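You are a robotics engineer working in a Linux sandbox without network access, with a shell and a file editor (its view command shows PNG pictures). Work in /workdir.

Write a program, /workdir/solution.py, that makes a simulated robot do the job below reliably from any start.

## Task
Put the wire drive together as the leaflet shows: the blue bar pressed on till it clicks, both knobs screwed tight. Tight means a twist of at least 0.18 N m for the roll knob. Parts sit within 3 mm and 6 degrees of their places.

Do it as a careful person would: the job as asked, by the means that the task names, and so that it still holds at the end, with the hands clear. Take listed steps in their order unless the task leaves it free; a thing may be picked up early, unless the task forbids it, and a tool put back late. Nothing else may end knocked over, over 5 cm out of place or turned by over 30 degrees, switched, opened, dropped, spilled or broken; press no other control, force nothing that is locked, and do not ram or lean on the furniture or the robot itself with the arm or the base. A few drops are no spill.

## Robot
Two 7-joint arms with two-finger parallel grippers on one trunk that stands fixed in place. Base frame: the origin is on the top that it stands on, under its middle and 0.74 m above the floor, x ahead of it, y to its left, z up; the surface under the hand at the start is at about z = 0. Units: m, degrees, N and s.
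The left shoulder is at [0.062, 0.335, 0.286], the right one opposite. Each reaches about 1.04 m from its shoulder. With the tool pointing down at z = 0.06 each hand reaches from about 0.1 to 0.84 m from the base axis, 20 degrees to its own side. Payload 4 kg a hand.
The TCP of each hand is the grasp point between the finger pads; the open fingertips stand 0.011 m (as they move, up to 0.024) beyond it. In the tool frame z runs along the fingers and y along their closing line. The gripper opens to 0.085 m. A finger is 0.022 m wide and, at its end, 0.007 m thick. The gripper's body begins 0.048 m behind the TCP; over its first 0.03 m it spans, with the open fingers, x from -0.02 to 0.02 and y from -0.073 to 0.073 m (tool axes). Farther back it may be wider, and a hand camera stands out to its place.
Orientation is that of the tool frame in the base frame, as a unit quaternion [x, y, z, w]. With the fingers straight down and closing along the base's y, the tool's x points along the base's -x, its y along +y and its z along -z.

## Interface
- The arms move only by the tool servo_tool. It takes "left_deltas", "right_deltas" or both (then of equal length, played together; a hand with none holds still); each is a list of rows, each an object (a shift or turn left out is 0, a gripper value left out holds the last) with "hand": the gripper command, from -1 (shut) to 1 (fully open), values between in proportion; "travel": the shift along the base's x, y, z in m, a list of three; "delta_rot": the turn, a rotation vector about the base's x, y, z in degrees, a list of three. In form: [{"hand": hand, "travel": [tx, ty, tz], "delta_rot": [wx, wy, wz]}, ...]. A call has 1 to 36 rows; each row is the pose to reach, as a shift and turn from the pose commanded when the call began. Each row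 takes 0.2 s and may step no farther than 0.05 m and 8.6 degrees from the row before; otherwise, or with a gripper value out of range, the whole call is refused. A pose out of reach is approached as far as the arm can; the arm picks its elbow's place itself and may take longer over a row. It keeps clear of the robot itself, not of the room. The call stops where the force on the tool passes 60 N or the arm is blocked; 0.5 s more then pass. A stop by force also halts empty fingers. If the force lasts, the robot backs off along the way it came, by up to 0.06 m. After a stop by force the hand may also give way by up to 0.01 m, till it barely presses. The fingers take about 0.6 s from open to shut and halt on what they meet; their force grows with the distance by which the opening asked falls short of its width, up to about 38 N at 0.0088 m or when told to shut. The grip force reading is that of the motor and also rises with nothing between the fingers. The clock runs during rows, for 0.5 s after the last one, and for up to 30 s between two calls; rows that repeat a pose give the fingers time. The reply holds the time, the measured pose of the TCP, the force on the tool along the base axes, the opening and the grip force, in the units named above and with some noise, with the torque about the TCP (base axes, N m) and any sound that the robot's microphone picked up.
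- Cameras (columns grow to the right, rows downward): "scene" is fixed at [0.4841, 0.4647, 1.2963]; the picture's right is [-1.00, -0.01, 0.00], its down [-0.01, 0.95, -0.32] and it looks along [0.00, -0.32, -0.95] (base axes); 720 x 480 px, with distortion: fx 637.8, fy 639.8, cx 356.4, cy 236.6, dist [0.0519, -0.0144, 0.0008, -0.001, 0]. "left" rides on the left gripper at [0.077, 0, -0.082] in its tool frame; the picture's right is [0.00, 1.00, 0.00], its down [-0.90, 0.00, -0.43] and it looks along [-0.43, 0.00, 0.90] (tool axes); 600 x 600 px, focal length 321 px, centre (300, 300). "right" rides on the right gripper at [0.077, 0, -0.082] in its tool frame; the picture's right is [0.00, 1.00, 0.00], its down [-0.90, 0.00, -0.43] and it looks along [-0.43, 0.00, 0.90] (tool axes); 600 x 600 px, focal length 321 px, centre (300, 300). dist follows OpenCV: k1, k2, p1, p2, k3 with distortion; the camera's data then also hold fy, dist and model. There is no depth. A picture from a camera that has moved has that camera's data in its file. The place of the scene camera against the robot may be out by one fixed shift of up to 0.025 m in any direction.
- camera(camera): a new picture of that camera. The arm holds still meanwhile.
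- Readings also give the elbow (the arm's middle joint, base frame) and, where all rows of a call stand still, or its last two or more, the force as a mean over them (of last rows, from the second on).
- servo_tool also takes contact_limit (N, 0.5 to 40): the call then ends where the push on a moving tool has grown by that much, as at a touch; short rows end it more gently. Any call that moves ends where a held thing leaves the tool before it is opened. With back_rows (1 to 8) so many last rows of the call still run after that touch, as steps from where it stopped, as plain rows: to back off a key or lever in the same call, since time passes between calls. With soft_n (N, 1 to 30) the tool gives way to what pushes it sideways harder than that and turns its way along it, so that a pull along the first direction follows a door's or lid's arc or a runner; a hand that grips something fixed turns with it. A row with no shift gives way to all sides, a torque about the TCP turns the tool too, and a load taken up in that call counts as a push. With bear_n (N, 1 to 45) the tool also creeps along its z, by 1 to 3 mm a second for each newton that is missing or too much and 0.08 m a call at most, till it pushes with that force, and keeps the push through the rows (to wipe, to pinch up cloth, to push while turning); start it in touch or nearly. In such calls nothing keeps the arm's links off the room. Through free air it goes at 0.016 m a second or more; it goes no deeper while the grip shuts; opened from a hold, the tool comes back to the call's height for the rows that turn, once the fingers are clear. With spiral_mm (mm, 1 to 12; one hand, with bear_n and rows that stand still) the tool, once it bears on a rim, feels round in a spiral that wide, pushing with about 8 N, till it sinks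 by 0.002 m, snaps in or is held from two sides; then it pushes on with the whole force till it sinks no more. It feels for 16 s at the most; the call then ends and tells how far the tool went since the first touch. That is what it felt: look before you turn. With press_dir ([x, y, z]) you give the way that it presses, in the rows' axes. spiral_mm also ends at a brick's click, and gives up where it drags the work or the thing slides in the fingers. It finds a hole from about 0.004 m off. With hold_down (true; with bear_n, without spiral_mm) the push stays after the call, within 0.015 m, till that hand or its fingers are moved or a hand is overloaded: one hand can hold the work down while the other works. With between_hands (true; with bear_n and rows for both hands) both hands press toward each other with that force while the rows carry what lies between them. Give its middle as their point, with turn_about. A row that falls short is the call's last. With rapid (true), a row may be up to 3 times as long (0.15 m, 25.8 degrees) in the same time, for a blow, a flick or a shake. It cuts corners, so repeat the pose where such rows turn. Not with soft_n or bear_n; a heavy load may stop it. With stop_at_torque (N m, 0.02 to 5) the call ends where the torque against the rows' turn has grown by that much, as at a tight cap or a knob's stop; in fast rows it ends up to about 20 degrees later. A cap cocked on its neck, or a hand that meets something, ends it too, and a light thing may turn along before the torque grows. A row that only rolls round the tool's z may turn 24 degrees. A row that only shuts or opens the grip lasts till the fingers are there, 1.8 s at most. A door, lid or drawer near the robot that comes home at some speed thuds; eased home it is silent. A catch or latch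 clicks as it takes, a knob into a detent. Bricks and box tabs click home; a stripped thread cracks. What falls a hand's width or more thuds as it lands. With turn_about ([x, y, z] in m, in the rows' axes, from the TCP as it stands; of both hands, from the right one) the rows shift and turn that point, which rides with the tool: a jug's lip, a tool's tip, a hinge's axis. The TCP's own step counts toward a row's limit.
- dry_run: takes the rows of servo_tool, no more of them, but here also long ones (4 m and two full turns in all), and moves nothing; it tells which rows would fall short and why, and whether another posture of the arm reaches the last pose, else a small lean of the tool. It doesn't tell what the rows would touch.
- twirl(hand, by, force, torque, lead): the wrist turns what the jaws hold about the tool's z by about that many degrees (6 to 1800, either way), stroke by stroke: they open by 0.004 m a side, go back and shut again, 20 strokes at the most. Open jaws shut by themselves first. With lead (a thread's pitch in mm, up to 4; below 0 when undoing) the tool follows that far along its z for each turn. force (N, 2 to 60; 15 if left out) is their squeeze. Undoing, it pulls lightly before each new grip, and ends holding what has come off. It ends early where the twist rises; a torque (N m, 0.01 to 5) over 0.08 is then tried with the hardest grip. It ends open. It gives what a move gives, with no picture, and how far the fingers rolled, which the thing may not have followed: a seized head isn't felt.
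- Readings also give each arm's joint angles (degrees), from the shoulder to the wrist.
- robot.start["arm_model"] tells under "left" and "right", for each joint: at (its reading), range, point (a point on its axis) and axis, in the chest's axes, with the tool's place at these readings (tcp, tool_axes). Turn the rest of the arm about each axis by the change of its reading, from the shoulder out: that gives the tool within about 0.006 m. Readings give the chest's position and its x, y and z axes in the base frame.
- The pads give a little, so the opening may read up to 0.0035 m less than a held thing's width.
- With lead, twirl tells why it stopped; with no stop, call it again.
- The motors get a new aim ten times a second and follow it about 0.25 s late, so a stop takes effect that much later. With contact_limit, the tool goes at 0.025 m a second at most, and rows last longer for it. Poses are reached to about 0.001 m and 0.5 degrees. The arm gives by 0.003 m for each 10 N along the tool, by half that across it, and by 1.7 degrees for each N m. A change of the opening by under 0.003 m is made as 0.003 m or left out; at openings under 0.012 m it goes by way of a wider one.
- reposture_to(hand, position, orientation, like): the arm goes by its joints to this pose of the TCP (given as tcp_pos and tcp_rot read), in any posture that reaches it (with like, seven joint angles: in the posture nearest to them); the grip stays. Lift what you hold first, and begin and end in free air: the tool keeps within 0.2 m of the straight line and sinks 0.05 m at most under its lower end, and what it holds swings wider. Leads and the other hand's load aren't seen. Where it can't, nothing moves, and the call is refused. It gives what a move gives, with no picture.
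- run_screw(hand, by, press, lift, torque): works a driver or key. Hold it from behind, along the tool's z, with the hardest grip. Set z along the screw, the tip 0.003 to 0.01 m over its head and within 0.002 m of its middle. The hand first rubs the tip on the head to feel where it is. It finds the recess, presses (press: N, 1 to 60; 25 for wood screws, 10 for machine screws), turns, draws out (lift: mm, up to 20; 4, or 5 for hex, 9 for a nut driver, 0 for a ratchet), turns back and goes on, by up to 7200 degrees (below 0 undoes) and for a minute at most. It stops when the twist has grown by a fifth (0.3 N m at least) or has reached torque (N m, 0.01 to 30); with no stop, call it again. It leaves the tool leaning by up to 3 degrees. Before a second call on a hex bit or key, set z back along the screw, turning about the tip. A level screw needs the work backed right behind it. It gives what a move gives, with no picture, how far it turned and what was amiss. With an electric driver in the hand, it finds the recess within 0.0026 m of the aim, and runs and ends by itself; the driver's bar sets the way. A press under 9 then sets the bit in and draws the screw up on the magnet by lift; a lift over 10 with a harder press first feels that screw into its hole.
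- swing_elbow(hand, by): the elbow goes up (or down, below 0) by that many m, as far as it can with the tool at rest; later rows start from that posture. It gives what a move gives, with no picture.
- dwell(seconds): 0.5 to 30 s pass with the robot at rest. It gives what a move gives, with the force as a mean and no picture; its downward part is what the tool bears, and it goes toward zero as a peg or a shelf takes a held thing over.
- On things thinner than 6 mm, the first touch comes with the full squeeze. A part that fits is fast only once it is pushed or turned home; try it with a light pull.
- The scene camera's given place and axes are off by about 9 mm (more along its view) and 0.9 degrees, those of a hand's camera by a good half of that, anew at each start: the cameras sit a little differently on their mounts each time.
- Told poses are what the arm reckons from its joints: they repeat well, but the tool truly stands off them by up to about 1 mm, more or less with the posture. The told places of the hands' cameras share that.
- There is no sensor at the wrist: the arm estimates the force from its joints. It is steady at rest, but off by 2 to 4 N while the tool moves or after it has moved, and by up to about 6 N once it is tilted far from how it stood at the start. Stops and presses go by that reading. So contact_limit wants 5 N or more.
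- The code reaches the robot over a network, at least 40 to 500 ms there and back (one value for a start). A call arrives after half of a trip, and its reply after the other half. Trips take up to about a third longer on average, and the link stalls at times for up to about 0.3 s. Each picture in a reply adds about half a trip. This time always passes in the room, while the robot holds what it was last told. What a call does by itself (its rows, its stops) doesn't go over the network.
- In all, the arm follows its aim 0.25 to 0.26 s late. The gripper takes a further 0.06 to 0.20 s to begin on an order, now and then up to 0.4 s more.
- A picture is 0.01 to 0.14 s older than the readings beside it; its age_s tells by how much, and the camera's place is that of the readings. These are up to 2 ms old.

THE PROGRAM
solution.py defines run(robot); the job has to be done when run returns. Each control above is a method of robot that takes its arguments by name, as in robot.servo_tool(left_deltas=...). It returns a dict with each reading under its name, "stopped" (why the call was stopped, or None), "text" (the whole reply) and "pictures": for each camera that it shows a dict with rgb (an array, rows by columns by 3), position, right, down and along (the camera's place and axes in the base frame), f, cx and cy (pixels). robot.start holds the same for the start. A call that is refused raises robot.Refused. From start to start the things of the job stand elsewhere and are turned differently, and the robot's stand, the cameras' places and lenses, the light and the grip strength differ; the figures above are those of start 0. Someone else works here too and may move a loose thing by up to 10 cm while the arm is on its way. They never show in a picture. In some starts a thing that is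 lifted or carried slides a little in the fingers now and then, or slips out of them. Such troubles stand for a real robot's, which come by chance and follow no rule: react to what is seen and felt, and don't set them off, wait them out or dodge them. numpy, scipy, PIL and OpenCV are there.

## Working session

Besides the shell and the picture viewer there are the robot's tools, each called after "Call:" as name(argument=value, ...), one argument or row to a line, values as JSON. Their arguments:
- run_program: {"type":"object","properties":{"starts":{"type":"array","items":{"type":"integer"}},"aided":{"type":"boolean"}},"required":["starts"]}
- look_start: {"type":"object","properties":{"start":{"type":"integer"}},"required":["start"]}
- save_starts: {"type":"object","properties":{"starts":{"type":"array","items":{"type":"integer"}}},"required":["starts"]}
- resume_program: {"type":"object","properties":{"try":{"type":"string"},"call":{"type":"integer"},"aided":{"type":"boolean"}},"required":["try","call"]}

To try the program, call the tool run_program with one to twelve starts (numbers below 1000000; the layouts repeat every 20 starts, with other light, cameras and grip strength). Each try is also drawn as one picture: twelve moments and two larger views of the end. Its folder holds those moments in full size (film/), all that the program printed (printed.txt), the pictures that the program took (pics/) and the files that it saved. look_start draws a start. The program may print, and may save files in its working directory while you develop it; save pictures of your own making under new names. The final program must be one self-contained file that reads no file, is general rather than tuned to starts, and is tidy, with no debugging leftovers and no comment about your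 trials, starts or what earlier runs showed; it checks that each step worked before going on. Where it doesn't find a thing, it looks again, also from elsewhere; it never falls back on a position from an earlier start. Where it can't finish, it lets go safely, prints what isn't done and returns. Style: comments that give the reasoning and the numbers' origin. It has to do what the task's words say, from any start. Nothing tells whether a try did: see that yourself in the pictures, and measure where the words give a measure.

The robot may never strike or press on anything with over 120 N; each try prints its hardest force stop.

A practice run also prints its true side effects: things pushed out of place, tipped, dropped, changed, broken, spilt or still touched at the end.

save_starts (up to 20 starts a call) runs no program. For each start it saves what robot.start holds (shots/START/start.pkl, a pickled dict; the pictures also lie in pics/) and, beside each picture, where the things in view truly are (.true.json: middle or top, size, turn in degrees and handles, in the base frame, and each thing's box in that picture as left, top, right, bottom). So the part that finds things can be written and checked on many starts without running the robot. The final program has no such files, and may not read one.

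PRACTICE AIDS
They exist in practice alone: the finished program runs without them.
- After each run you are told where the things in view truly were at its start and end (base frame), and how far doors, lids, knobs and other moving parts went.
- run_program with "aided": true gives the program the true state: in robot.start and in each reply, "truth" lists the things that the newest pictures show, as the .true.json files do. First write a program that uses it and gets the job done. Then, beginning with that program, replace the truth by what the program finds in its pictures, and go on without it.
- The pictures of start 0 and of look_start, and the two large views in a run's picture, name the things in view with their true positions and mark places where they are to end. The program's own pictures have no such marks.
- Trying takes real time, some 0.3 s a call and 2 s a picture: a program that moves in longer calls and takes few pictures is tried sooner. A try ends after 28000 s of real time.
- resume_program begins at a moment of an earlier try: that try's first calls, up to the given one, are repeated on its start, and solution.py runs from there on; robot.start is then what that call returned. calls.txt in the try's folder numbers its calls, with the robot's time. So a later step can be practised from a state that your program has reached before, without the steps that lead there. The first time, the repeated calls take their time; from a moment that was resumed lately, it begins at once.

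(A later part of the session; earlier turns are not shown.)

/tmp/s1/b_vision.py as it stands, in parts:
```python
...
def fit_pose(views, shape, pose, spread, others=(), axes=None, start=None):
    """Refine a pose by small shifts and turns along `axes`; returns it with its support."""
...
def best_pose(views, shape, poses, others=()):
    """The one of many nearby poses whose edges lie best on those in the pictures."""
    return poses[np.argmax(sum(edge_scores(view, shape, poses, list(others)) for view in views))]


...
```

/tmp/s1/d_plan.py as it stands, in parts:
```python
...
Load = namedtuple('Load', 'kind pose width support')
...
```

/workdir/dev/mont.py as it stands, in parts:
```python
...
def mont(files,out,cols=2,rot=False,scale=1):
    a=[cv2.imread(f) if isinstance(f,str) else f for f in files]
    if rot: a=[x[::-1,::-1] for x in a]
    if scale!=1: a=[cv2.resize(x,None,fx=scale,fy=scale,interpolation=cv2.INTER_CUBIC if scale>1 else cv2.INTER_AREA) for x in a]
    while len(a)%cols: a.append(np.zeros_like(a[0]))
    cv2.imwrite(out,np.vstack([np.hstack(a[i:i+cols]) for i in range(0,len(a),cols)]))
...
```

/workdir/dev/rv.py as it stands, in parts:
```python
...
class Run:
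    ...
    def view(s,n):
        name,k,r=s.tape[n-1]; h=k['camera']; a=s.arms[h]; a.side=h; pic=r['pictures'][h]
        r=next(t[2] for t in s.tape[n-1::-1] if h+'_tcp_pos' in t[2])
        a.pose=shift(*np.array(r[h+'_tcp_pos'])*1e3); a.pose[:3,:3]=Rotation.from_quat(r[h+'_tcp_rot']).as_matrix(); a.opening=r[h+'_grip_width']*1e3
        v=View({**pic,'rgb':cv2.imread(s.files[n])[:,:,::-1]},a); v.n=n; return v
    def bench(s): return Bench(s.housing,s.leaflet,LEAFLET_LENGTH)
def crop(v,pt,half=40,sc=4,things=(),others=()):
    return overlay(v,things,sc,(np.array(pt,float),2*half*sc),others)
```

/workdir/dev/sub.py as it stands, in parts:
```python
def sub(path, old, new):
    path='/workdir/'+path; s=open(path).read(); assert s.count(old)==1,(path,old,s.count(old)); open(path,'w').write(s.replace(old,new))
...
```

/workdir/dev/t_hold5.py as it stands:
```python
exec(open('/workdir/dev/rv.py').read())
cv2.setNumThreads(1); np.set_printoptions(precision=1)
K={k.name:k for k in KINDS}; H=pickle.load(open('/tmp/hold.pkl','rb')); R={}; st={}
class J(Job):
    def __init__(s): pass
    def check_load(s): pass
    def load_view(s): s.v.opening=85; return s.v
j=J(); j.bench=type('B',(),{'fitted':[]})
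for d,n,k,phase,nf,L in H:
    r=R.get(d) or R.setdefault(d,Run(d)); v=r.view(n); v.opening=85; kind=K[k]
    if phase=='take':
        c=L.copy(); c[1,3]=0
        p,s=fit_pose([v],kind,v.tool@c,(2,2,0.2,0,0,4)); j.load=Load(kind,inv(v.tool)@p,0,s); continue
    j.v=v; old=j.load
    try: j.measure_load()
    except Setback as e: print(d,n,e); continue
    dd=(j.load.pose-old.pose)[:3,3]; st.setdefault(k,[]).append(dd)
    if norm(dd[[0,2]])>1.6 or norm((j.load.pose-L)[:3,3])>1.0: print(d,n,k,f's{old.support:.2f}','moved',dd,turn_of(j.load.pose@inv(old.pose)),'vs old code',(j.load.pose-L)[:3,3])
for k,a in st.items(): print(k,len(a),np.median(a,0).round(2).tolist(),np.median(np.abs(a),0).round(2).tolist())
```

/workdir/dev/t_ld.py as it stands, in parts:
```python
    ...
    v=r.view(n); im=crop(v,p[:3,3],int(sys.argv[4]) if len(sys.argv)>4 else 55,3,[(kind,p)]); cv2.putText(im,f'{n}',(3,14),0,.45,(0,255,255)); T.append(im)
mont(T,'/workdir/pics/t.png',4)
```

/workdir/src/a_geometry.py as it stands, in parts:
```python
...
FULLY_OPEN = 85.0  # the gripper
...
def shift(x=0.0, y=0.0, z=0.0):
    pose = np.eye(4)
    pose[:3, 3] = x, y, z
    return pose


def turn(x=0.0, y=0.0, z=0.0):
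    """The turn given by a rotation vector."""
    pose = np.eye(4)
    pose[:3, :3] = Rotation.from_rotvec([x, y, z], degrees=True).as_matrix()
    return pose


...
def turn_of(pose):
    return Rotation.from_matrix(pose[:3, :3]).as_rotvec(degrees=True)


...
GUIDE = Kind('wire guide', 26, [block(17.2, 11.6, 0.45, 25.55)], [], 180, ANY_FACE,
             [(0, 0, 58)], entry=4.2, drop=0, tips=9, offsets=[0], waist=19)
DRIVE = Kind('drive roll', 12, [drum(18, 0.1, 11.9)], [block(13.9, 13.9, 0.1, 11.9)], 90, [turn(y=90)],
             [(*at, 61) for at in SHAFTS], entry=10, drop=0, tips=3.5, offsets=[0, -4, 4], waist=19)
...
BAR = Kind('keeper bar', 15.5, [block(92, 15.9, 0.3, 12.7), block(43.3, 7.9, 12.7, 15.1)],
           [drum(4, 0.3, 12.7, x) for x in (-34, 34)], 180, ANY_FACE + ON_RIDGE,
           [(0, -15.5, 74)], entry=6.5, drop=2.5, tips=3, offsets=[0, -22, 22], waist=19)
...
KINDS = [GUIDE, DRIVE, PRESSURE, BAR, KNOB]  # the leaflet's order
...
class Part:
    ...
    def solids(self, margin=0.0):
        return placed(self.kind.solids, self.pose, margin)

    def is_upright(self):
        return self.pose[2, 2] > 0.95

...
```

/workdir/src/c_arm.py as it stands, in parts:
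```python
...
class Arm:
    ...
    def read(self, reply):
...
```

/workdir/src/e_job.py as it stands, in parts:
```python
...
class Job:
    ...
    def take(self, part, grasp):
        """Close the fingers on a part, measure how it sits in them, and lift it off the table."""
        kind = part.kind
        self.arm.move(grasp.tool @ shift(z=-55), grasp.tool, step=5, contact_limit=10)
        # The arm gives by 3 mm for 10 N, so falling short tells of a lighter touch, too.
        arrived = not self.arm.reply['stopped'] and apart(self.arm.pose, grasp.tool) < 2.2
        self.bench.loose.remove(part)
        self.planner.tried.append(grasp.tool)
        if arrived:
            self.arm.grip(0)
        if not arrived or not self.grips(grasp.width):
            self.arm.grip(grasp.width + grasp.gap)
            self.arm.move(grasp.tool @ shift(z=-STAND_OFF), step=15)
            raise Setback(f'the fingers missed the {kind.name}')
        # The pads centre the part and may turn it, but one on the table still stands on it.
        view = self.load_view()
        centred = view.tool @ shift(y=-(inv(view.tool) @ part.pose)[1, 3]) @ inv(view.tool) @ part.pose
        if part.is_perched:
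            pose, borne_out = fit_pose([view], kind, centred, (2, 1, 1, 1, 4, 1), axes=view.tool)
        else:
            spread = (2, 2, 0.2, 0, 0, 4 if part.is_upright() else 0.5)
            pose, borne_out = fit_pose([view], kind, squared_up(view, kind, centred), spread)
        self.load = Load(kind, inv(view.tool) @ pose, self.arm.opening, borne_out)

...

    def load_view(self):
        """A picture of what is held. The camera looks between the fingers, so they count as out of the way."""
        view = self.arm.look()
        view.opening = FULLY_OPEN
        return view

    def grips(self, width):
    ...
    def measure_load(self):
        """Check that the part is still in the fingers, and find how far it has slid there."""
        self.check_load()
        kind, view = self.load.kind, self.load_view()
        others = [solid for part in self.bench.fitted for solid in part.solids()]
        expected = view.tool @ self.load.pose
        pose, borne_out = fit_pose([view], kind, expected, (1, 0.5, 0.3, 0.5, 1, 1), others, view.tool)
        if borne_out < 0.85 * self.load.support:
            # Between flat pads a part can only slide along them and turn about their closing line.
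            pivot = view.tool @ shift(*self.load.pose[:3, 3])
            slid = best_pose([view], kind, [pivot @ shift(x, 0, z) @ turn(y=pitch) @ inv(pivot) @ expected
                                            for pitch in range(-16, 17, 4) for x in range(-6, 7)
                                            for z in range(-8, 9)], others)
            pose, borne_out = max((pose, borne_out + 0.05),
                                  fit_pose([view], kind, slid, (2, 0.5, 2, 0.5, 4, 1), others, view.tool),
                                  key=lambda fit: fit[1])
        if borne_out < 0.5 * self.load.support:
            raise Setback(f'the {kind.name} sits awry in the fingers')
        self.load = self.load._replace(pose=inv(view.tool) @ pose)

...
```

```bash
cd /workdir; python3 dev/t_hold5.py; cat dev/lib.py; sed -n 330,610p src/b_vision.py
```

```text
026_start309 44 wire guide s0.94 moved [-0.3  0.3 -0. ] [0.  0.3 0.4] vs old code [-0.5  0.9  0. ]
026_start309 116 drive roll s0.97 moved [0.2 0.2 4.4] [-0.1 -0.4  0. ] vs old code [-0.1 -0.   0.2]
026_start310 79 drive roll s0.96 moved [ 3.5  0.7 -5.4] [-0.   3.6  0.1] vs old code [ 4.3 -0.8 -5.4]
026_start311 132 drive roll s0.97 moved [-0.7  1.   3.9] [-0.1 -0.6 -0.2] vs old code [-0.1 -0.   0.1]
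026_start313 216 pressure roll s0.82 moved [-0.2  0.9  2.6] [ 0.  -0.5  0. ] vs old code [-0.2 -0.   0.3]
026_start313 338 roll knob s0.84 moved [-1.1  0.4  3.2] [ 0.1 -0.1 -0. ] vs old code [-0.4 -0.1  0.5]
026_start315 58 wire guide s0.90 moved [0.3 0.2 0.1] [-0.2  1.   0. ] vs old code [-0.8 -0.6  0. ]
026_start315 280 roll knob s0.80 moved [ 1.1 -0.2  4.7] [-0.1 -0.   0. ] vs old code [-0.1  0.   0.2]
026_start319 143 wire guide s0.79 moved [ 0.4 -0.3  7. ] [ -0.1 -16.4   0.3] vs old code [1.9 0.  2.3]
026_start319 147 wire guide s0.79 moved [ 1.1 -0.3  0.1] [-0.   0.4  0.1] vs old code [2.6 0.2 2.3]
029_start406 341 drive roll s0.96 moved [ 2.  -0.7 -0.1] [0.  0.3 0.2] vs old code [ 0.2  0.  -0.2]
029_start406 483 pressure roll s0.87 moved [ 0.6 -0.6  1.3] [ 0.1 -1.   0. ] vs old code [-0.7 -0.   1.2]
030_start500 75 wire guide s0.90 moved [-0.5  0.3  0. ] [-0.2  0.1  1.2] vs old code [0.7 0.8 0.2]
030_start500 197 pressure roll s0.79 moved [ 0.9 -0.7  1.1] [ 0.  -1.3  0. ] vs old code [-0.4 -0.2  0.9]
030_start500 308 roll knob s0.84 moved [ 5.5 -0.4 -3.7] [-0.3  3.2  0.1] vs old code [-0.1 -0.1  0.2]
030_start500 312 roll knob s0.84 moved [-4.  -0.6  4.2] [ 0.1 -3.2 -0. ] vs old code [-1.1 -0.   0.8]
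030_start500 374 roll knob s0.84 moved [-3.4 -0.4  1.7] [ 0.1  3.3 -0. ] vs old code [-0.3 -0.   0.4]
030_start501 75 wire guide s0.87 moved [ 4.  -0.  -6.7] [ 0.4 -0.5 -0.3] vs old code [ 4.3  1.  -6.6]
030_start503 60 wire guide s0.63 moved [-1.5  0.4 -0. ] [-0.1  1.2 -0.4] vs old code [-1.1  0.2  0.2]
030_start503 64 wire guide s0.63 moved [-0.1  0.1  0.1] [-0.1  0.2 -0.4] vs old code [ 3.   0.2 -3.8]
030_start507 60 wire guide s0.69 moved [-1.   0.2 -0. ] [-0.1 -0.   0.1] vs old code [ 0.  -0.7 -5.8]
030_start507 231 wire guide s0.76 moved [-0.5  1.2 -0. ] [ 0.   0.5 -0.2] vs old code [ 0.3  1.8 -0.1]
030_start507 235 wire guide s0.76 moved [-0.3 -0.1 -0.1] [0.  0.8 0. ] vs old code [-0.4  1.7 -0.1]
030_start507 259 drive roll s0.94 moved [-0.4  0.6  4.8] [-0.2 -1.3  0.4] vs old code [-0.7 -0.   0.9]
030_start508 80 wire guide s0.79 moved [ 6.1 -0.2 -2.3] [ -0.1 -10.5  -0.4] vs old code [  7.9  -0.2 -10.6]
030_start510 56 wire guide s0.68 moved [ 0.2 -0.1 -0. ] [ 0.2  0.  -1.5] vs old code [-6.1  0.6  0.6]
030_start511 60 wire guide s0.79 moved [ 1.6 -0.8  7. ] [  0.1 -16.3   1.4] vs old code [ 1.3 -0.8  7. ]
wire guide 41 [-0.06, -0.03, 0.01] [0.33, 0.16, 0.05]
drive roll 61 [0.25, 0.03, -0.22] [0.39, 0.38, 0.24]
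pressure roll 56 [-0.08, 0.08, 0.07] [0.6, 0.43, 0.08]
keeper bar 27 [-0.02, 0.22, -0.07] [0.51, 0.36, 0.12]
roll knob 49 [-0.21, 0.0, 0.13] [0.39, 0.42, 0.14]
import sys,glob,pickle,time; sys.path.insert(0,'/workdir/dev')
exec(compile(''.join(open(f).read() for f in sorted(glob.glob('/workdir/src/[a-z]_*.py'))),'/workdir/built.py','exec'))
from data import *; from mont import mont
class FakeArm:
    def __init__(s): s.mount=np.eye(4)
def views_of(L,arms=None,hand='left'):
    arms=arms if arms is not None else {}; V=[]
    for c in L:
        h=c.get('hand',hand); a=arms.setdefault(h,FakeArm()); st=c['state']; a.side=h
        a.pose=shift(*np.array(st[h+'_tcp_pos'])*1e3); a.pose[:3,:3]=Rotation.from_quat(st[h+'_tcp_rot']).as_matrix(); a.opening=st[h+'_grip_width']*1e3
        v=View(c,a); v.tag=c.get('tag'); V.append(v)
    return V
def overlay(v,things,sc=2,crop=None,others=()):
    im=cv2.resize(v.rgb[:,:,::-1].astype(np.uint8),None,fx=sc,fy=sc,interpolation=cv2.INTER_CUBIC)
    for shape,pose,*col in things:
        _,px,_=v.expected_edges(shape,inv(v.pose)@pose,list(others))
        for u in (px+.5)*sc-.5: cv2.circle(im,tuple((u*16).astype(int).tolist()),int(6*sc),col[0] if col else (0,255,0),-1,cv2.LINE_AA,4)
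    if crop is not None:
        u=v.project(crop[0][None])[0]*sc; im=cv2.getRectSubPix(im,(crop[1],crop[1]),tuple(map(float,u)))
    return im
    def cast(points):
        rays = points - view.eye
        return view.eye + rays * (middle[2] - view.eye[2]) / np.minimum(rays[:, 2:], -1)

    cell, radius = 1 / view.detail_at(middle), norm(kind.corners, axis=1).max()
    ticks = np.arange(-2.5 * radius - 4, 2.5 * radius + 4, cell)
    level = middle + np.stack([*np.meshgrid(ticks, ticks), np.zeros((len(ticks),) * 2)], -1)
    pixels = view.project(level)
    votes = view.sample(pixels, votes) * view.inside(pixels)
    start = view.on_level(view.project(middle[None]), rest[2, 3])[0]
    period = 1 if kind.is_round and abs(rest[2, 2]) > 0.9 else 180
    best = (0, None)
    for yaw in range(0, period, 4 if kind is BAR else 10):
        pose = shift(*start[:2]) @ turn(z=yaw) @ rest
        stamp = filled([(cast(solid.corners()) - level[0, 0])[:, :2] / cell
                        for solid in placed(kind.solids, pose)], votes.shape)
        left, top, width, height = cv2.boundingRect(stamp)
        if width:
            stamp = stamp[top:top + height, left:left + width].astype(np.float32)
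            _, gain, _, at = cv2.minMaxLoc(cv2.matchTemplate(votes, stamp, cv2.TM_CCORR))
            if gain > best[0]:
                moved = np.subtract(at, (left, top)) * cell * (view.eye - start)[2] / (view.eye - middle)[2]
                best = (gain, shift(*moved) @ pose)
    return best


def squared_up(view, kind, pose):
    """The pose, a drive roll's being turned to fit its square hole.

    Seen from straight above, all level edges in that hole run along its sides.
    """
    if kind is not DRIVE or abs(pose[2, 2]) < 0.7:
        return pose
    xs, ys = np.meshgrid(*[np.arange(-13, 13.1, 0.5)] * 2)
    top = view.sample(view.project(apply(pose, np.stack([xs, ys, np.full_like(xs, kind.height / 2)], -1))))
    slopes = cv2.Sobel(top, -1, 1, 0, ksize=5) + 1j * cv2.Sobel(top, -1, 0, 1, ksize=5)
    slopes = slopes[np.hypot(xs, ys) < 12]
    return pose @ turn(z=np.angle((np.abs(slopes) * np.exp(4j * np.angle(slopes))).sum(), deg=True) / 4)


def in_sight(view, part, others):
    """The share of a part that lies inside the picture with nothing before it."""
    points = apply(part.pose, part.kind.corners)
    return np.mean(view.inside(view.project(points), 4) & ~hidden_by(others + view.hand(1), points, view.eye))


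def bush_shown(view, tints, pose):
    """How much less red a guide is where this pose has its bush than at its other end."""
    bush = BUSH * [np.sign(apply(inv(pose), view.eye)[0]), 1, 1]
    ring = 2 * circle(8)[:, ::-1]
    here, there = view.sample(view.project(apply(pose, np.array([bush + ring, bush * [1, 1, -1] + ring]))), tints.red)
    return np.mean(there - here)


def ridge_belied(view, pose, others):
    """Whether a close picture shows a bar's ridge on the other face than this pose has it.

    The ridge's edges make steps of 13 grey levels and more; the flat underside has none over 4.
    """
    facing = unit(apply(inv(pose), view.eye))[2]
    if facing < 0:
        pose = pose @ shift(z=-2.5) @ turn(x=180)  # the body stays where it is
    points, pixels, normals = view.expected_edges(BAR, inv(view.pose) @ pose, others)
    on_ridge = points[:, 2] > 6
    if abs(facing) < 0.3 or on_ridge.sum() < 10 or view.detail_at(pose[:3, 3]) < 1:
        return False
    strengths = view.find_edges(pixels[on_ridge], normals[on_ridge], 1.75)[1]
    return (np.percentile(strengths, 75) > 8) != (facing > 0)


def bore_shown(view, part, others):
    """The support for a roll's bore alone; from above, nothing else tells a steel roll from a knob."""
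    in_camera = inv(view.pose) @ part.pose
    match = match_edges(view, part.kind, in_camera, others, 1.75)
    inner = norm(match.points[:, :2], axis=1) < 11
    return support(Match(view, *(column[inner] for column in match[1:])), in_camera)


def best_outline(clues, kind, rest, middle):
    """Of the poses near a point that rest in one way, the one that runs best along edges."""
    start, steps = clues.view.on_level(clues.view.project(middle[None]), rest[2, 3])[0], range(-16, 17, 2)
    turns = np.array([turn(z=yaw) @ rest for yaw in range(0, 1 if rest[2, 2] > 0.9 else 180, 6)])
    poses = np.vstack([shift(start[0] + x, start[1] + y) @ turns for x in steps for y in steps])
    return poses[clues.scores(poses, 2.0).argmax()]


def traced_part(view, kind, pose, others):
    """A part that lies on the table within 4 mm of a pose, fitted to the picture's edges, and its support."""
    pose = best_pose([view], kind, [shift(x, y) @ pose for x in range(-4, 5) for y in range(-4, 5)], others)
    pose, borne_out = fit_pose([view], kind, squared_up(view, kind, pose), (2, 2, 0, 0, 0, 6), others)
    part = Part(kind, pose)
    if kind.is_roll and part.is_upright():
        borne_out = min(borne_out, bore_shown(view, part, others) + 0.3)
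    shown = in_sight(view, part, others)
    part.trust = borne_out * min(view.detail_at(pose[:3, 3]), 1.5) * shown ** 2
    return part, borne_out * (shown > (0.4 if part.is_upright() else 0.7))


def resting_part(view, tints, kind, blob, middle, others):
    """A part as it lies on the table, upright unless the picture clearly shows otherwise, and its support."""
    def consider(pose, merit, by_edges=False):
        part, borne_out = traced_part(view, kind, pose, others)
        body = (view.silhouette(part.solids()) > 0) & tints.free
        least_support, least_overlap = (0.75, 0.7 * blob.sum()) if by_edges else (0.55, 0.4 * body.sum())
        if borne_out > least_support and (body & blob).sum() > least_overlap:
            if kind is GUIDE:
                merit += 0.5 * bush_shown(view, tints, part.pose)
            if kind is BAR:  # its ridge shows so faintly that it lowers the support of an upright bar
                merit += 0.1 * part.is_upright() - 0.4 * ridge_belied(view, part.pose, others)
            fits.append((borne_out + merit + 0.1 * part.is_upright(), part, borne_out))

    detail, fits = view.detail_at(middle), [(-np.inf, None, 0)]
    # A black flank mirrors the table and looks like a deep shadow, so such pixels have no vote.
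    votes = blob - (tints.table & ~blob) * np.clip(2 * tints.light + 1.6, 0, 1)
    options = [best_silhouette(view, kind, rest, middle, votes)
               for rest in (kind.rests if detail > 0.6 else kind.rests[:1])]
    most = max(gain for gain, _ in options)
    for gain, pose in options:
        if gain > 0.8 * most:
            consider(pose, gain / most)
    # Where a roll mirrors the table, only its edges show all of it.
    if kind.is_roll and detail > 0.6 and max(fit[2] for fit in fits) < 0.85:
        clues = Clues(view, tints, kind)
        for rest in kind.rests:
            consider(best_outline(clues, kind, rest, middle), 1, by_edges=True)
    return max(fits, key=lambda fit: fit[0])[1:]


def part_in_blob(view, tints, kind, blob, others):
    """The part that a blob belongs to, or None. Unless its edges leave no doubt, it must have table round it."""
    if blob.sum() < 25:
        return None
    middle = view.on_level(np.argwhere(blob).mean(0)[None, ::-1], kind.height / 2)[0]
    detail = view.detail_at(middle)
    footprint = np.prod(np.ptp(kind.corners, axis=0)[:2]) * detail ** 2
    is_grazing = unit(view.eye - middle)[2] < 0.35
    if detail < 0.4 or is_grazing or not 0.15 * footprint < blob.sum() < 6 * footprint:
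        return None
    part, borne_out = resting_part(view, tints, kind, blob, middle, others)
    if part is None or borne_out > 0.8 and part.trust > 0.8:
        return part
    body = view.silhouette(part.solids()) > 0
    ring = (view.silhouette(part.solids(9)) > view.silhouette(part.solids(3))) & tints.free
    around = ring & tints.table & ~blob
    if around.sum() <= 0.5 * ring.sum():
        return None
    darkest, usual = np.percentile(tints.light[body], [15, 50]) - np.median(tints.light[around])
    return None if kind is KNOB and darkest > -0.5 or kind is PRESSURE and usual < -0.55 else part


def spot_parts(view, tints, fixtures):
    """The loose parts that a picture shows on the table; of two readings of one, the better."""
    readings = []
    for kind in (GUIDE, BAR, DRIVE, PRESSURE, KNOB):  # the least telling looks last
        sure = [solid for part in readings if part.trust > 0.8 * np.clip(view.detail_at(part.pose[:3, 3]), 0.8, 1.5)
                for solid in part.solids(1.5)]
        mask = tints.of(kind) & tints.free & (view.silhouette(sure) == 0)
        mask = cv2.morphologyEx(mask.astype(np.uint8), cv2.MORPH_OPEN, np.ones((2, 2)))
        for contour in cv2.findContours(mask, cv2.RETR_EXTERNAL, cv2.CHAIN_APPROX_NONE)[0]:
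            blob = cv2.drawContours(np.zeros_like(mask), [contour], 0, 1, cv2.FILLED) > 0
            for _ in range(2):  # two of a kind may touch
                part = part_in_blob(view, tints, kind, blob, fixtures + sure)
                if part is None:
                    break
                blob &= view.silhouette(part.solids(1.5)) == 0
                readings.append(part)
    parts = []
    for part in sorted(readings, key=lambda part: -part.trust):
        if not any(part.overlaps(other) for other in parts):
            parts.append(part)
    return parts


class Clues:
    """What one picture says about very many poses of a part at once."""

    def __init__(self, view, tints, kind, where=True):
        self.view, self.core = view, kind.core.astype(np.float32)
        self.tint = cv2.GaussianBlur((tints.of(kind) & where).astype(np.float32), (0, 0), 2)
        soft = cv2.GaussianBlur(view.rgb, (0, 0), 1.0)
        # Squaring doubles a slope's angle, so that it does not matter which side is the lighter.
        squares = (((cv2.Sobel(soft, -1, 1, 0) + 1j * cv2.Sobel(soft, -1, 0, 1)) / 8) ** 2).sum(2)
        squares *= where / (np.abs(squares) + FAINT_EDGE ** 2)
        self.edges = np.dstack([squares.real, squares.imag]).astype(np.float32)
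        rims = np.hstack([[apply(solid.pose, solid.rims()[0]), *solid.rims()[1:]] for solid in kind.solids])
        self.rims = rims[:, ::len(rims[0]) // 48].astype(np.float32)

    def scores(self, poses, blur):
        """How well each pose's rims run along edges, and its core has the part's colour."""
        view, poses = self.view, (inv(self.view.pose) @ poses).astype(np.float32)
        axes, origins = poses[:, :3, :3].transpose(0, 2, 1), poses[:, None, :3, 3]
        points, along, first, second = self.rims
        sights = -origins @ poses[:, :3, :3] - points
        shown = ((sights * first).sum(2) > 0) | ((sights * second).sum(2) > 0)
        points, along = points @ axes + origins, along @ axes
        dx, dy = np.moveaxis(along[..., :2] - points[..., :2] * along[..., 2:] / points[..., 2:], 2, 0)
        edges = view.sample(view.pixels(points), cv2.GaussianBlur(self.edges, (0, 0), blur))
        agreement = (edges[..., 0] * (dy * dy - dx * dx) - edges[..., 1] * 2 * dx * dy) / (dx * dx + dy * dy + 1e-3)
        tinted = view.sample(view.pixels(self.core @ axes + origins), self.tint)
        return (agreement * shown).mean(1) + 0.3 * tinted.mean(1)


def varied(poses, shifts, turns):
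    poses = poses.copy()
    poses[:, :3, :3] = turns.as_matrix() @ poses[:, :3, :3]
    poses[:, :3, 3] += shifts
    return poses


def changes(before, view):
    """Where a picture of the housing differs from an earlier one that was taken in the same pose."""
    pixels = np.moveaxis(np.indices(view.rgb.shape[:2])[::-1], 0, -1)
    old = before.sample(before.project(view.on_level(pixels.reshape(-1, 2), 60).reshape(*pixels.shape[:2], 3)))
    old, new = (np.log(cv2.GaussianBlur(rgb, (0, 0), 1.0) + 20) for rgb in (old, view.rgb))
    new -= np.median(new - old)
    # The pose repeats to a millimetre, two pixels; the grain stays under 8 per cent.
    excess = np.maximum(cv2.erode(old, np.ones((5, 5))) - new, new - cv2.dilate(old, np.ones((5, 5))))
    differs = cv2.morphologyEx((excess.max(2) > 0.08).astype(np.uint8), cv2.MORPH_OPEN, np.ones((2, 2)))
    return cv2.erode(cv2.dilate(differs, np.ones((31, 31))), np.ones((17, 17))) > 0


def perched_part(clues, kind, place, known):
    """A part that has come to lie anyhow on or against the known solids round a place, or None.

    Random poses where the pictures show its colour are scored, and the best of them in each
    spot are varied ever less.
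    """
    random, views = np.random.default_rng(), [clue.view for clue in clues]
    radius, cell, corner, size = norm(kind.corners, axis=1).max(), 3, np.array([-150, -180, -5]), (100, 100, 48)
    spots = apply(place, corner + cell * np.indices(size).reshape(3, -1).T)
    room = room_from(known, spots)
    is_free = (room > -1.5) & (spots[:, 2] > 0)

    def sees(view, points):
        return view.inside(view.project(points)) & ~hidden_by(known + view.hand(0), points, view.eye)

    # For each cell, the share of the pictures that show the part's colour there, of those that can.
    tints = np.array([clue.view.sample(clue.view.project(spots.reshape(size[0], -1, 3)), clue.tint).ravel()
                      for clue in clues])
    tinted, likely = np.zeros(len(spots)), is_free & (tints.sum(0) > 0.9)
    seen = np.array([sees(view, spots[likely]) for view in views])
    tinted[likely] = (tints[:, likely] * seen).sum(0) / np.maximum(seen.sum(0), 2.5)
    spots = spots[(room < radius) & (spots[:, 2] > 4) & (tinted > 0.45)]

    def possible(poses, least_tint=0.0):
        cores = (inv(place) @ poses)[:, :3] @ np.c_[kind.core, np.ones(len(kind.core))].T
        cells = np.round((cores - corner[:, None]) / cell).astype(int).swapaxes(0, 1)
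        cells = np.ravel_multi_index(cells, size, mode='clip')
        return poses[is_free[cells].all(1) & (tinted[cells].mean(1) >= least_tint)]

    def fittest(poses, blur, each):
        """The best poses first, with no more than `each` that lie in one spot and face one way."""
        scores = [sum(clue.scores(poses[first:first + 5000], blur) for clue in clues)
                  for first in range(0, len(poses), 5000)]
        poses, counts = poses[np.argsort(-np.concatenate([[], *scores]))], Counter()
        facing = np.round(0.8 * poses[:, :3, 2]) * (not kind.is_roll)
        niches = map(tuple, np.c_[poses[:, :3, 3] // radius, facing].tolist())
        return poses[[counts.update([niche]) or counts[niche] <= each for niche in niches]]

    poses, count = np.zeros((0, 4, 4)), 40000
    for _ in range(30):  # few poses of the long bar fit in between the other things
        if len(poses) < min(30 * len(spots), 100000):
            drawn = varied(np.tile(np.eye(4), (count, 1, 1)), random.choice(spots, count), Rotation.random(count, random))
            poses = np.vstack([poses, possible(drawn, 0.4)])
    if not len(poses):
        return None
    poses = fittest(poses, 2.5, 40)[:3000]
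    for spread in np.geomspace(3, 0.5, 8):
        shifts, turns = random.normal(0, spread, (2, 10 * len(poses), 3))
        children = varied(np.repeat(poses, 10, axis=0), shifts, Rotation.from_rotvec(turns / radius))
        poses = fittest(np.vstack([poses, possible(children)]), max(0.7 * spread, 1), 30)[:2000]
    parts = []
    for pose in fittest(poses, 1, 1)[:20]:
        shown = [view for view in views if sees(view, apply(pose, kind.core)).mean() > 0.55]
        if len(shown) > 1:
            pose, borne_out = fit_pose(shown, kind, squared_up(shown[0], kind, pose), (2, 2, 2, 6, 6, 6), known)
            if borne_out > 0.68 and len(possible(pose[None], 0.3)):
                parts.append(Part(kind, pose, borne_out * min(len(shown), 4), is_perched=True))
    return max(parts, key=lambda part: part.trust, default=None)
```

```bash
cd /workdir; cat > dev/t_hold6.py <<'EOF'
exec(open('/workdir/dev/rv.py').read())
# raw in-hand crops with the new code's overlay: t_hold6.py run:n,n ...
cv2.setNumThreads(1); np.set_printoptions(precision=1)
K={k.name:k for k in KINDS}; H=pickle.load(open('/tmp/hold.pkl','rb')); R={}; T=[]
want={(a.split(':')[0],int(n)) for a in sys.argv[1:] for n in a.split(':')[1].split(',')}
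class J(Job):
    def __init__(s): pass
    def check_load(s): pass
    def load_view(s): s.v.opening=85; return s.v
j=J(); j.bench=type('B',(),{'fitted':[]})
for i,(d,n,k,phase,nf,L) in enumerate(H):
    if not any(w[0]==d[-3:] for w in want): continue
    r=R.get(d) or R.setdefault(d,Run(d)); v=r.view(n); v.opening=85; kind=K[k]
    if phase=='take':
        c=L.copy(); c[1,3]=0
        p,s=fit_pose([v],kind,v.tool@c,(2,2,0.2,0,0,4)); j.load=Load(kind,inv(v.tool)@p,0,s); tv=v; tl=j.load; continue
    j.v=v; old=j.load
    try: j.measure_load()
    except Setback as e: print(d,n,e)
    if (d[-3:],n) in want:
        for vv,ll in ((tv,tl),(v,j.load)):
            c=(vv.tool@tl.pose)[:3,3]
            im=crop(vv,c,55,3,[(kind,vv.tool@ll.pose)]); cv2.putText(im,f'{d[-3:]}:{vv.n}',(3,14),0,.45,(0,255,255)); T.append(im)
mont(T,'/workdir/pics/t.png',4)
EOF
python3 dev/t_hold6.py 501:75 508:80 507:60 510:56 503:60 511:60
```

```text
(no output)
```

View /workdir/pics/t.png

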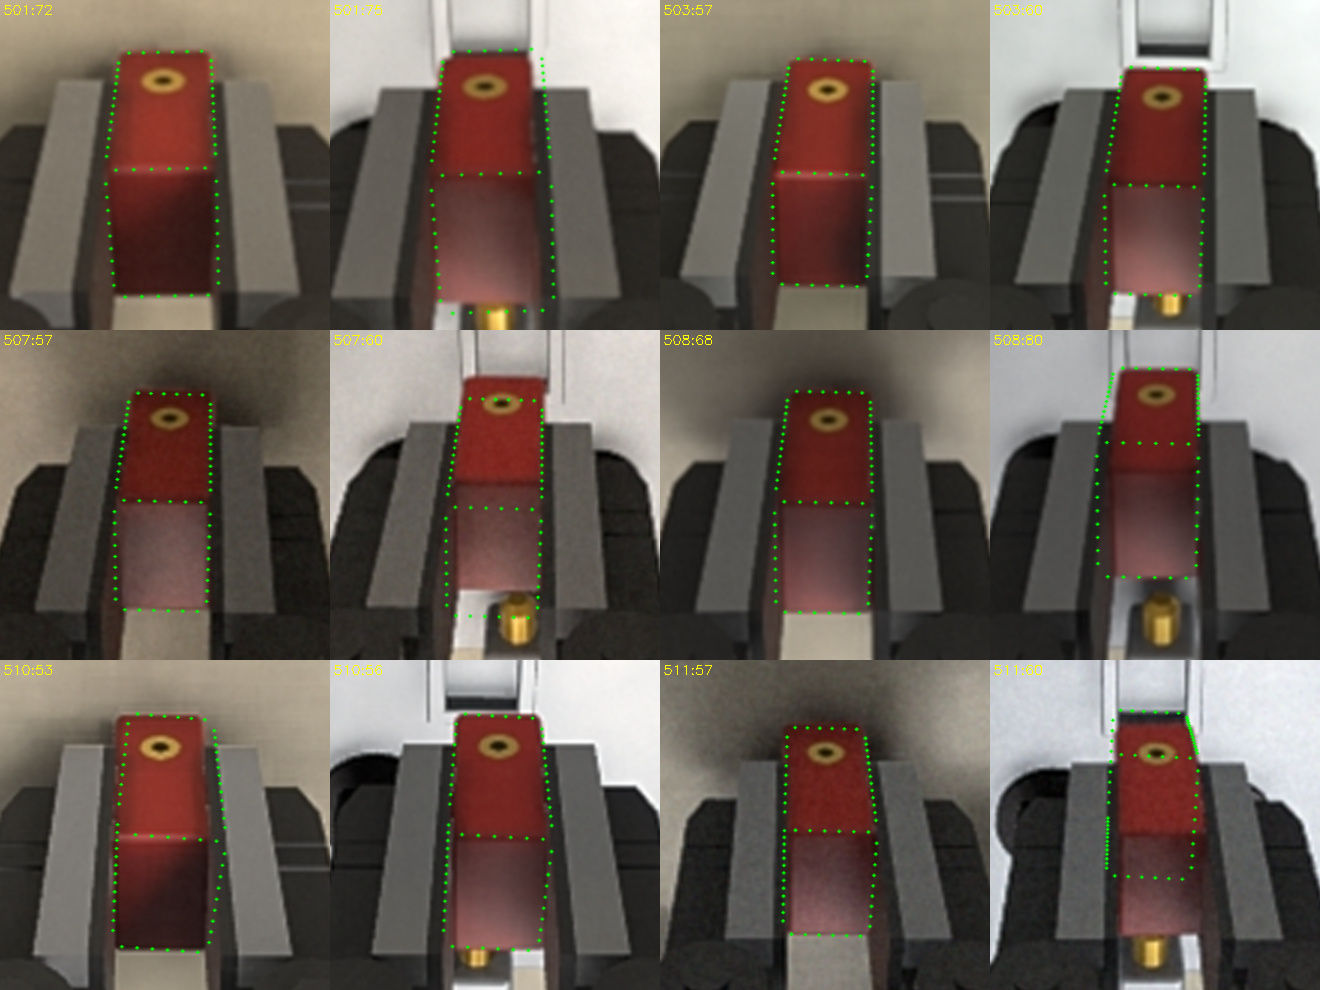

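```bash
cd /workdir; cat dev/sub.py; cat > /tmp/ed.py <<'EOF'
exec(open('/workdir/dev/sub.py').read())
sub('src/e_job.py', '''    def load_view(self):
        """A picture of what is held. The camera looks between the fingers, so they count as out of the way."""
        view = self.arm.look()
        view.opening = FULLY_OPEN
        return view
''', '''    def load_view(self, kind):
        """A picture of what is held. The camera looks between the fingers, so they count as out of the way."""
        view = self.arm.look()
        view.opening = FULLY_OPEN
        if kind in (GUIDE, BAR):  # their strong colours tell their edges from the grey ones of pads and housing
            view.rgb = 2 * view.rgb - 1.7 * view.rgb.mean(2, keepdims=True)
        return view
''')
sub('src/e_job.py', "view = self.load_view()\n        centred", "view = self.load_view(kind)\n        centred")
sub('src/e_job.py', "spread = (2, 2, 0.2, 0, 0, 4 if part.is_upright() else 0.5)", "spread = (2, 2, 0.2, 0, 0, 4 if kind is DRIVE and part.is_upright() else 0.5)")
s=open('/workdir/src/e_job.py').read()
a=s.index("        kind, view = self.load.kind, self.load_view()"); b=s.index("        if borne_out < 0.5 * self.load.support:")
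s=s[:a]+'''        kind, view = self.load.kind, self.load_view(self.load.kind)
        others = [solid for part in self.bench.fitted for solid in part.solids()]
        expected, pivot, fits = view.tool @ self.load.pose, view.tool @ shift(*self.load.pose[:3, 3]), []
        # Between flat pads a part can only slide along them and turn about their closing line. Its
        # weight draws it straight down, so any other move must be borne out clearly better.
        for doubt, slides in ((0, [(0, 0, 0)]), (0.03, [(0, z, 0) for z in np.arange(-1, 10, 0.5)]),
                              (0.15, itertools.product(range(-6, 7), range(-8, 9), range(-16, 17, 4)))):
            slid = best_pose([view], kind, [pivot @ shift(x, 0, z) @ turn(y=pitch) @ inv(pivot) @ expected
                                            for x, z, pitch in slides], others)
            pose, borne_out = fit_pose([view], kind, slid, (1, 0.5, 0.5, 0.5, 1, 0.5), others, view.tool)
            fits.append((borne_out - doubt, pose))
        borne_out, pose = max(fits, key=lambda fit: fit[0])
'''+s[b:]
open('/workdir/src/e_job.py','w').write(s)
EOF
python3 /tmp/ed.py
cat > dev/t_hold5.py <<'EOF'
exec(open('/workdir/dev/rv.py').read())
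cv2.setNumThreads(1); np.set_printoptions(precision=1)
K={k.name:k for k in KINDS}; H=pickle.load(open('/tmp/hold.pkl','rb')); R={}; st={}; sup={}; T=[]
only=sys.argv[1] if len(sys.argv)>1 else 'wdpkr'
want={(a.split(':')[0],int(n)) for a in sys.argv[2:] for n in a.split(':')[1].split(',')}
class J(Job):
    def __init__(s): s.arm=s
    def check_load(s): pass
    def look(s): return s.r.view(s.n)
j=J(); j.bench=type('B',(),{'fitted':[]})
for d,n,k,phase,nf,L in H:
    if k[0] not in only or want and not any(w[0]==d[-3:] for w in want): continue
    r=R.get(d) or R.setdefault(d,Run(d)); kind=K[k]; j.r,j.n=r,n; v=j.load_view(kind)
    j.bench.fitted=[Part(q,r.housing@s) for q in KINDS[:KINDS.index(kind)] for s in q.seats]
    if phase=='take':
        c=L.copy(); c[1,3]=0
        if kind is not DRIVE:
            y=np.degrees(np.arctan2(c[1,0],c[0,0])); c[:3,:3]=turn(z=90*round(y/90)-y)[:3,:3]@c[:3,:3]
        p,s=fit_pose([v],kind,v.tool@c,(2,2,0.2,0,0,4 if kind is DRIVE else .5)); j.load=Load(kind,inv(v.tool)@p,0,s); sup.setdefault(k,[]).append(s); tn,tl=n,j.load; continue
    old=j.load
    try: j.measure_load()
    except Setback as e: print(d,n,e)
    dd=(j.load.pose-old.pose)[:3,3]; st.setdefault(k,[]).append(dd)
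    if norm(dd[[0,2]])>1.6 or norm((j.load.pose-L)[:3,3])>1.3: print(d,n,k,f's{old.support:.2f}','moved',dd,turn_of(j.load.pose@inv(old.pose)),'vs old code',(j.load.pose-L)[:3,3])
    if (d[-3:],n) in want:
        for m,ll in ((tn,tl),(n,j.load)):
            vv=r.view(m); vv.opening=85; c=(vv.tool@tl.pose)[:3,3]
            im=crop(vv,c,55,3,[(kind,vv.tool@ll.pose)]); cv2.putText(im,f'{d[-3:]}:{vv.n}',(3,14),0,.45,(0,255,255)); T.append(im)
for k,a in st.items(): print(k,len(a),np.median(a,0).round(2).tolist(),np.median(np.abs(a),0).round(2).tolist(),'take support',np.percentile(sup[k],[0,10,50]).round(2).tolist())
if T: mont(T,'/workdir/pics/t.png',4)
EOF
python3 dev/t_hold5.py
```

```text
def sub(path, old, new):
    path='/workdir/'+path; s=open(path).read(); assert s.count(old)==1,(path,old,s.count(old)); open(path,'w').write(s.replace(old,new))
def swap(path, start, end, new):
    """replace from the line holding `start` up to (not including) `end`"""
    path='/workdir/'+path; s=open(path).read(); assert s.count(start)==1,(start,s.count(start)); i=s.index(start); j=s.index(end,i+len(start)) if end else len(s); open(path,'w').write(s[:i]+new+s[j:])
026_start309 116 drive roll s0.97 moved [-0.   0.2  4.8] [-0.1 -0.4  0. ] vs old code [-0.2 -0.   0.3]
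026_start309 200 pressure roll s0.80 moved [ 0.  -0.2  1.3] [ 0.1 -0.7 -0. ] vs old code [-0.8 -0.1  1.3]
026_start309 223 pressure roll s0.78 moved [ 0.2 -0.4  1.6] [ 0.1 -0.8  0. ] vs old code [-0.9 -0.1  1.6]
026_start309 293 roll knob s0.81 moved [-0.2 -0.4  1.3] [ 0.2 -0.4 -0. ] vs old code [-0.9 -0.3  1.2]
026_start310 79 drive roll s0.96 moved [ 0.1  1.5 -1. ] [-0.4  0.2 -0.1] vs old code [ 0.8 -0.  -1.1]
026_start311 44 wire guide s0.55 moved [-0.8 -0.1  2.3] [ 0.1  0.6 -0.1] vs old code [-1.1 -0.7  2.2]
026_start311 132 drive roll s0.97 moved [-0.4  1.   3.5] [-0.1 -0.1 -0.1] vs old code [ 0.2 -0.  -0.3]
026_start313 216 pressure roll s0.82 moved [0.1 0.9 2.3] [ 0.1 -0.2  0. ] vs old code [ 0.  0. -0.]
026_start313 338 roll knob s0.82 moved [-0.5  0.5  2.4] [ 0.  -0.1  0. ] vs old code [ 0.2  0.  -0.3]
026_start314 213 keeper bar s0.83 moved [ 1.6  0.2 -0. ] [ 0.  -1.4 -0.1] vs old code [ 0.3 -0.  -0.8]
026_start315 164 pressure roll s0.79 moved [0.1 0.6 1.2] [ 0.1 -0.4  0. ] vs old code [-0.5 -0.1  1.3]
026_start315 187 pressure roll s0.79 moved [ 0.3 -0.2  1.2] [ 0.1 -0.8  0. ] vs old code [-0.8 -0.2  1.2]
026_start315 280 roll knob s0.79 moved [ 0.3 -0.2  6.3] [-0.1  0.2  0. ] vs old code [-1.   0.1  1.8]
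026_start319 143 wire guide s0.76 moved [ 0.1 -0.1  2.5] [ 0.2  0.4 -0. ] vs old code [ 1.6 -0.1 -2.2]
026_start319 147 wire guide s0.76 moved [ 0.2 -0.3  0.4] [0.1 0.4 0. ] vs old code [ 1.3  0.2 -1.9]
029_start406 341 drive roll s0.96 moved [ 2.  -0.7 -0.2] [0.  0.4 0. ] vs old code [ 0.2  0.  -0.3]
029_start406 483 pressure roll s0.86 moved [ 0.2 -0.7  2. ] [ 0.2 -0.9  0. ] vs old code [-1.2 -0.1  1.9]
030_start500 75 wire guide s0.79 moved [-1.3  0.5 -1.1] [-0.1 -0.2  0.2] vs old code [-0.3  0.9 -0.9]
030_start500 133 drive roll s0.96 moved [ 1.6 -0.3 -0.2] [ 0.1  0.3 -0. ] vs old code [ 0.3  0.  -0.4]
030_start500 197 pressure roll s0.79 moved [ 0.1 -0.7  2. ] [ 0.  -1.3  0. ] vs old code [-1.2 -0.1  1.8]
030_start500 254 the keeper bar sits awry in the fingers
030_start500 254 keeper bar s0.91 moved [0. 0. 0.] [0. 0. 0.] vs old code [ 1.3 -1.4  0.1]
030_start500 258 the keeper bar sits awry in the fingers
030_start500 258 keeper bar s0.91 moved [0. 0. 0.] [0. 0. 0.] vs old code [ 1.3 -2.2  0.2]
030_start500 308 roll knob s0.84 moved [ 0.8 -1.   1.3] [-0.1  0.1 -0. ] vs old code [-4.9 -0.7  5.2]
030_start500 312 roll knob s0.84 moved [ 0.4 -0.  -0.4] [ 0. -0. -0.] vs old code [-1.4 -0.1  1.2]
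030_start500 374 roll knob s0.80 moved [-1.3 -0.4 -0.6] [0.1 0.  0. ] vs old code [ 1.6  0.1 -1.8]
030_start503 64 wire guide s0.66 moved [-0.2 -0.1  0.2] [-0.3 -0.1  0. ] vs old code [ 3.   0.2 -3.8]
030_start503 219 pressure roll s0.75 moved [ 0.1 -0.2  1.6] [ 0.1 -1.   0. ] vs old code [-1.  -0.3  1.6]
030_start507 60 wire guide s0.66 moved [0.1 0.3 4.1] [-0.3  0.2  0.1] vs old code [ 1.3 -0.3 -1.8]
030_start507 164 wire guide s0.77 moved [-5.9  1.2  7.1] [ 0.1 -4.2 -0. ] vs old code [-6.1  1.1  7.1]
030_start507 168 wire guide s0.77 moved [ 0.1 -0.3  0. ] [ 0.1 -0.2 -0. ] vs old code [-6.2  0.6  7.1]
030_start507 173 wire guide s0.77 moved [0.1 0.2 0. ] [ 0.  -0.  -0.1] vs old code [-6.1  0.8  7.2]
030_start507 259 drive roll s0.94 moved [-0.1  0.7  4.3] [-0.2 -0.3  0.1] vs old code [-0.4  0.   0.4]
030_start507 387 pressure roll s0.75 moved [-0.  -0.   2.2] [-0.1  0.4  0. ] vs old code [-1.3  0.2  2. ]
030_start507 391 pressure roll s0.75 moved [-0.2  0.1  0.2] [-0.1 -0.   0. ] vs old code [-1.9  0.1  2.2]
030_start508 80 wire guide s0.95 moved [-0.2 -0.   6.1] [-0.  -0.2 -0.2] vs old code [ 1.   0.2 -1.6]
030_start510 56 wire guide s0.76 moved [ 0.3  0.7 -0.1] [-0.2  0.3  0.1] vs old code [-6.1  0.9  0.6]
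wire guide 41 [-0.07, 0.05, 0.08] [0.18, 0.21, 0.2] take support [0.55, 0.66, 0.76]
drive roll 61 [0.37, 0.03, -0.39] [0.43, 0.38, 0.42] take support [0.12, 0.83, 0.96]
pressure roll 56 [-0.1, 0.09, 0.13] [0.32, 0.45, 0.17] take support [0.05, 0.73, 0.8]
keeper bar 27 [0.0, 0.04, -0.06] [0.35, 0.27, 0.14] take support [0.78, 0.82, 0.88]
roll knob 49 [-0.22, -0.01, 0.22] [0.32, 0.38, 0.26] take support [0.43, 0.77, 0.82]
```

```bash
cd /workdir; python3 dev/t_hold5.py wk 500:254,258,75 507:164 311:44 319:143 >/dev/null
```

```text
(no output)
```

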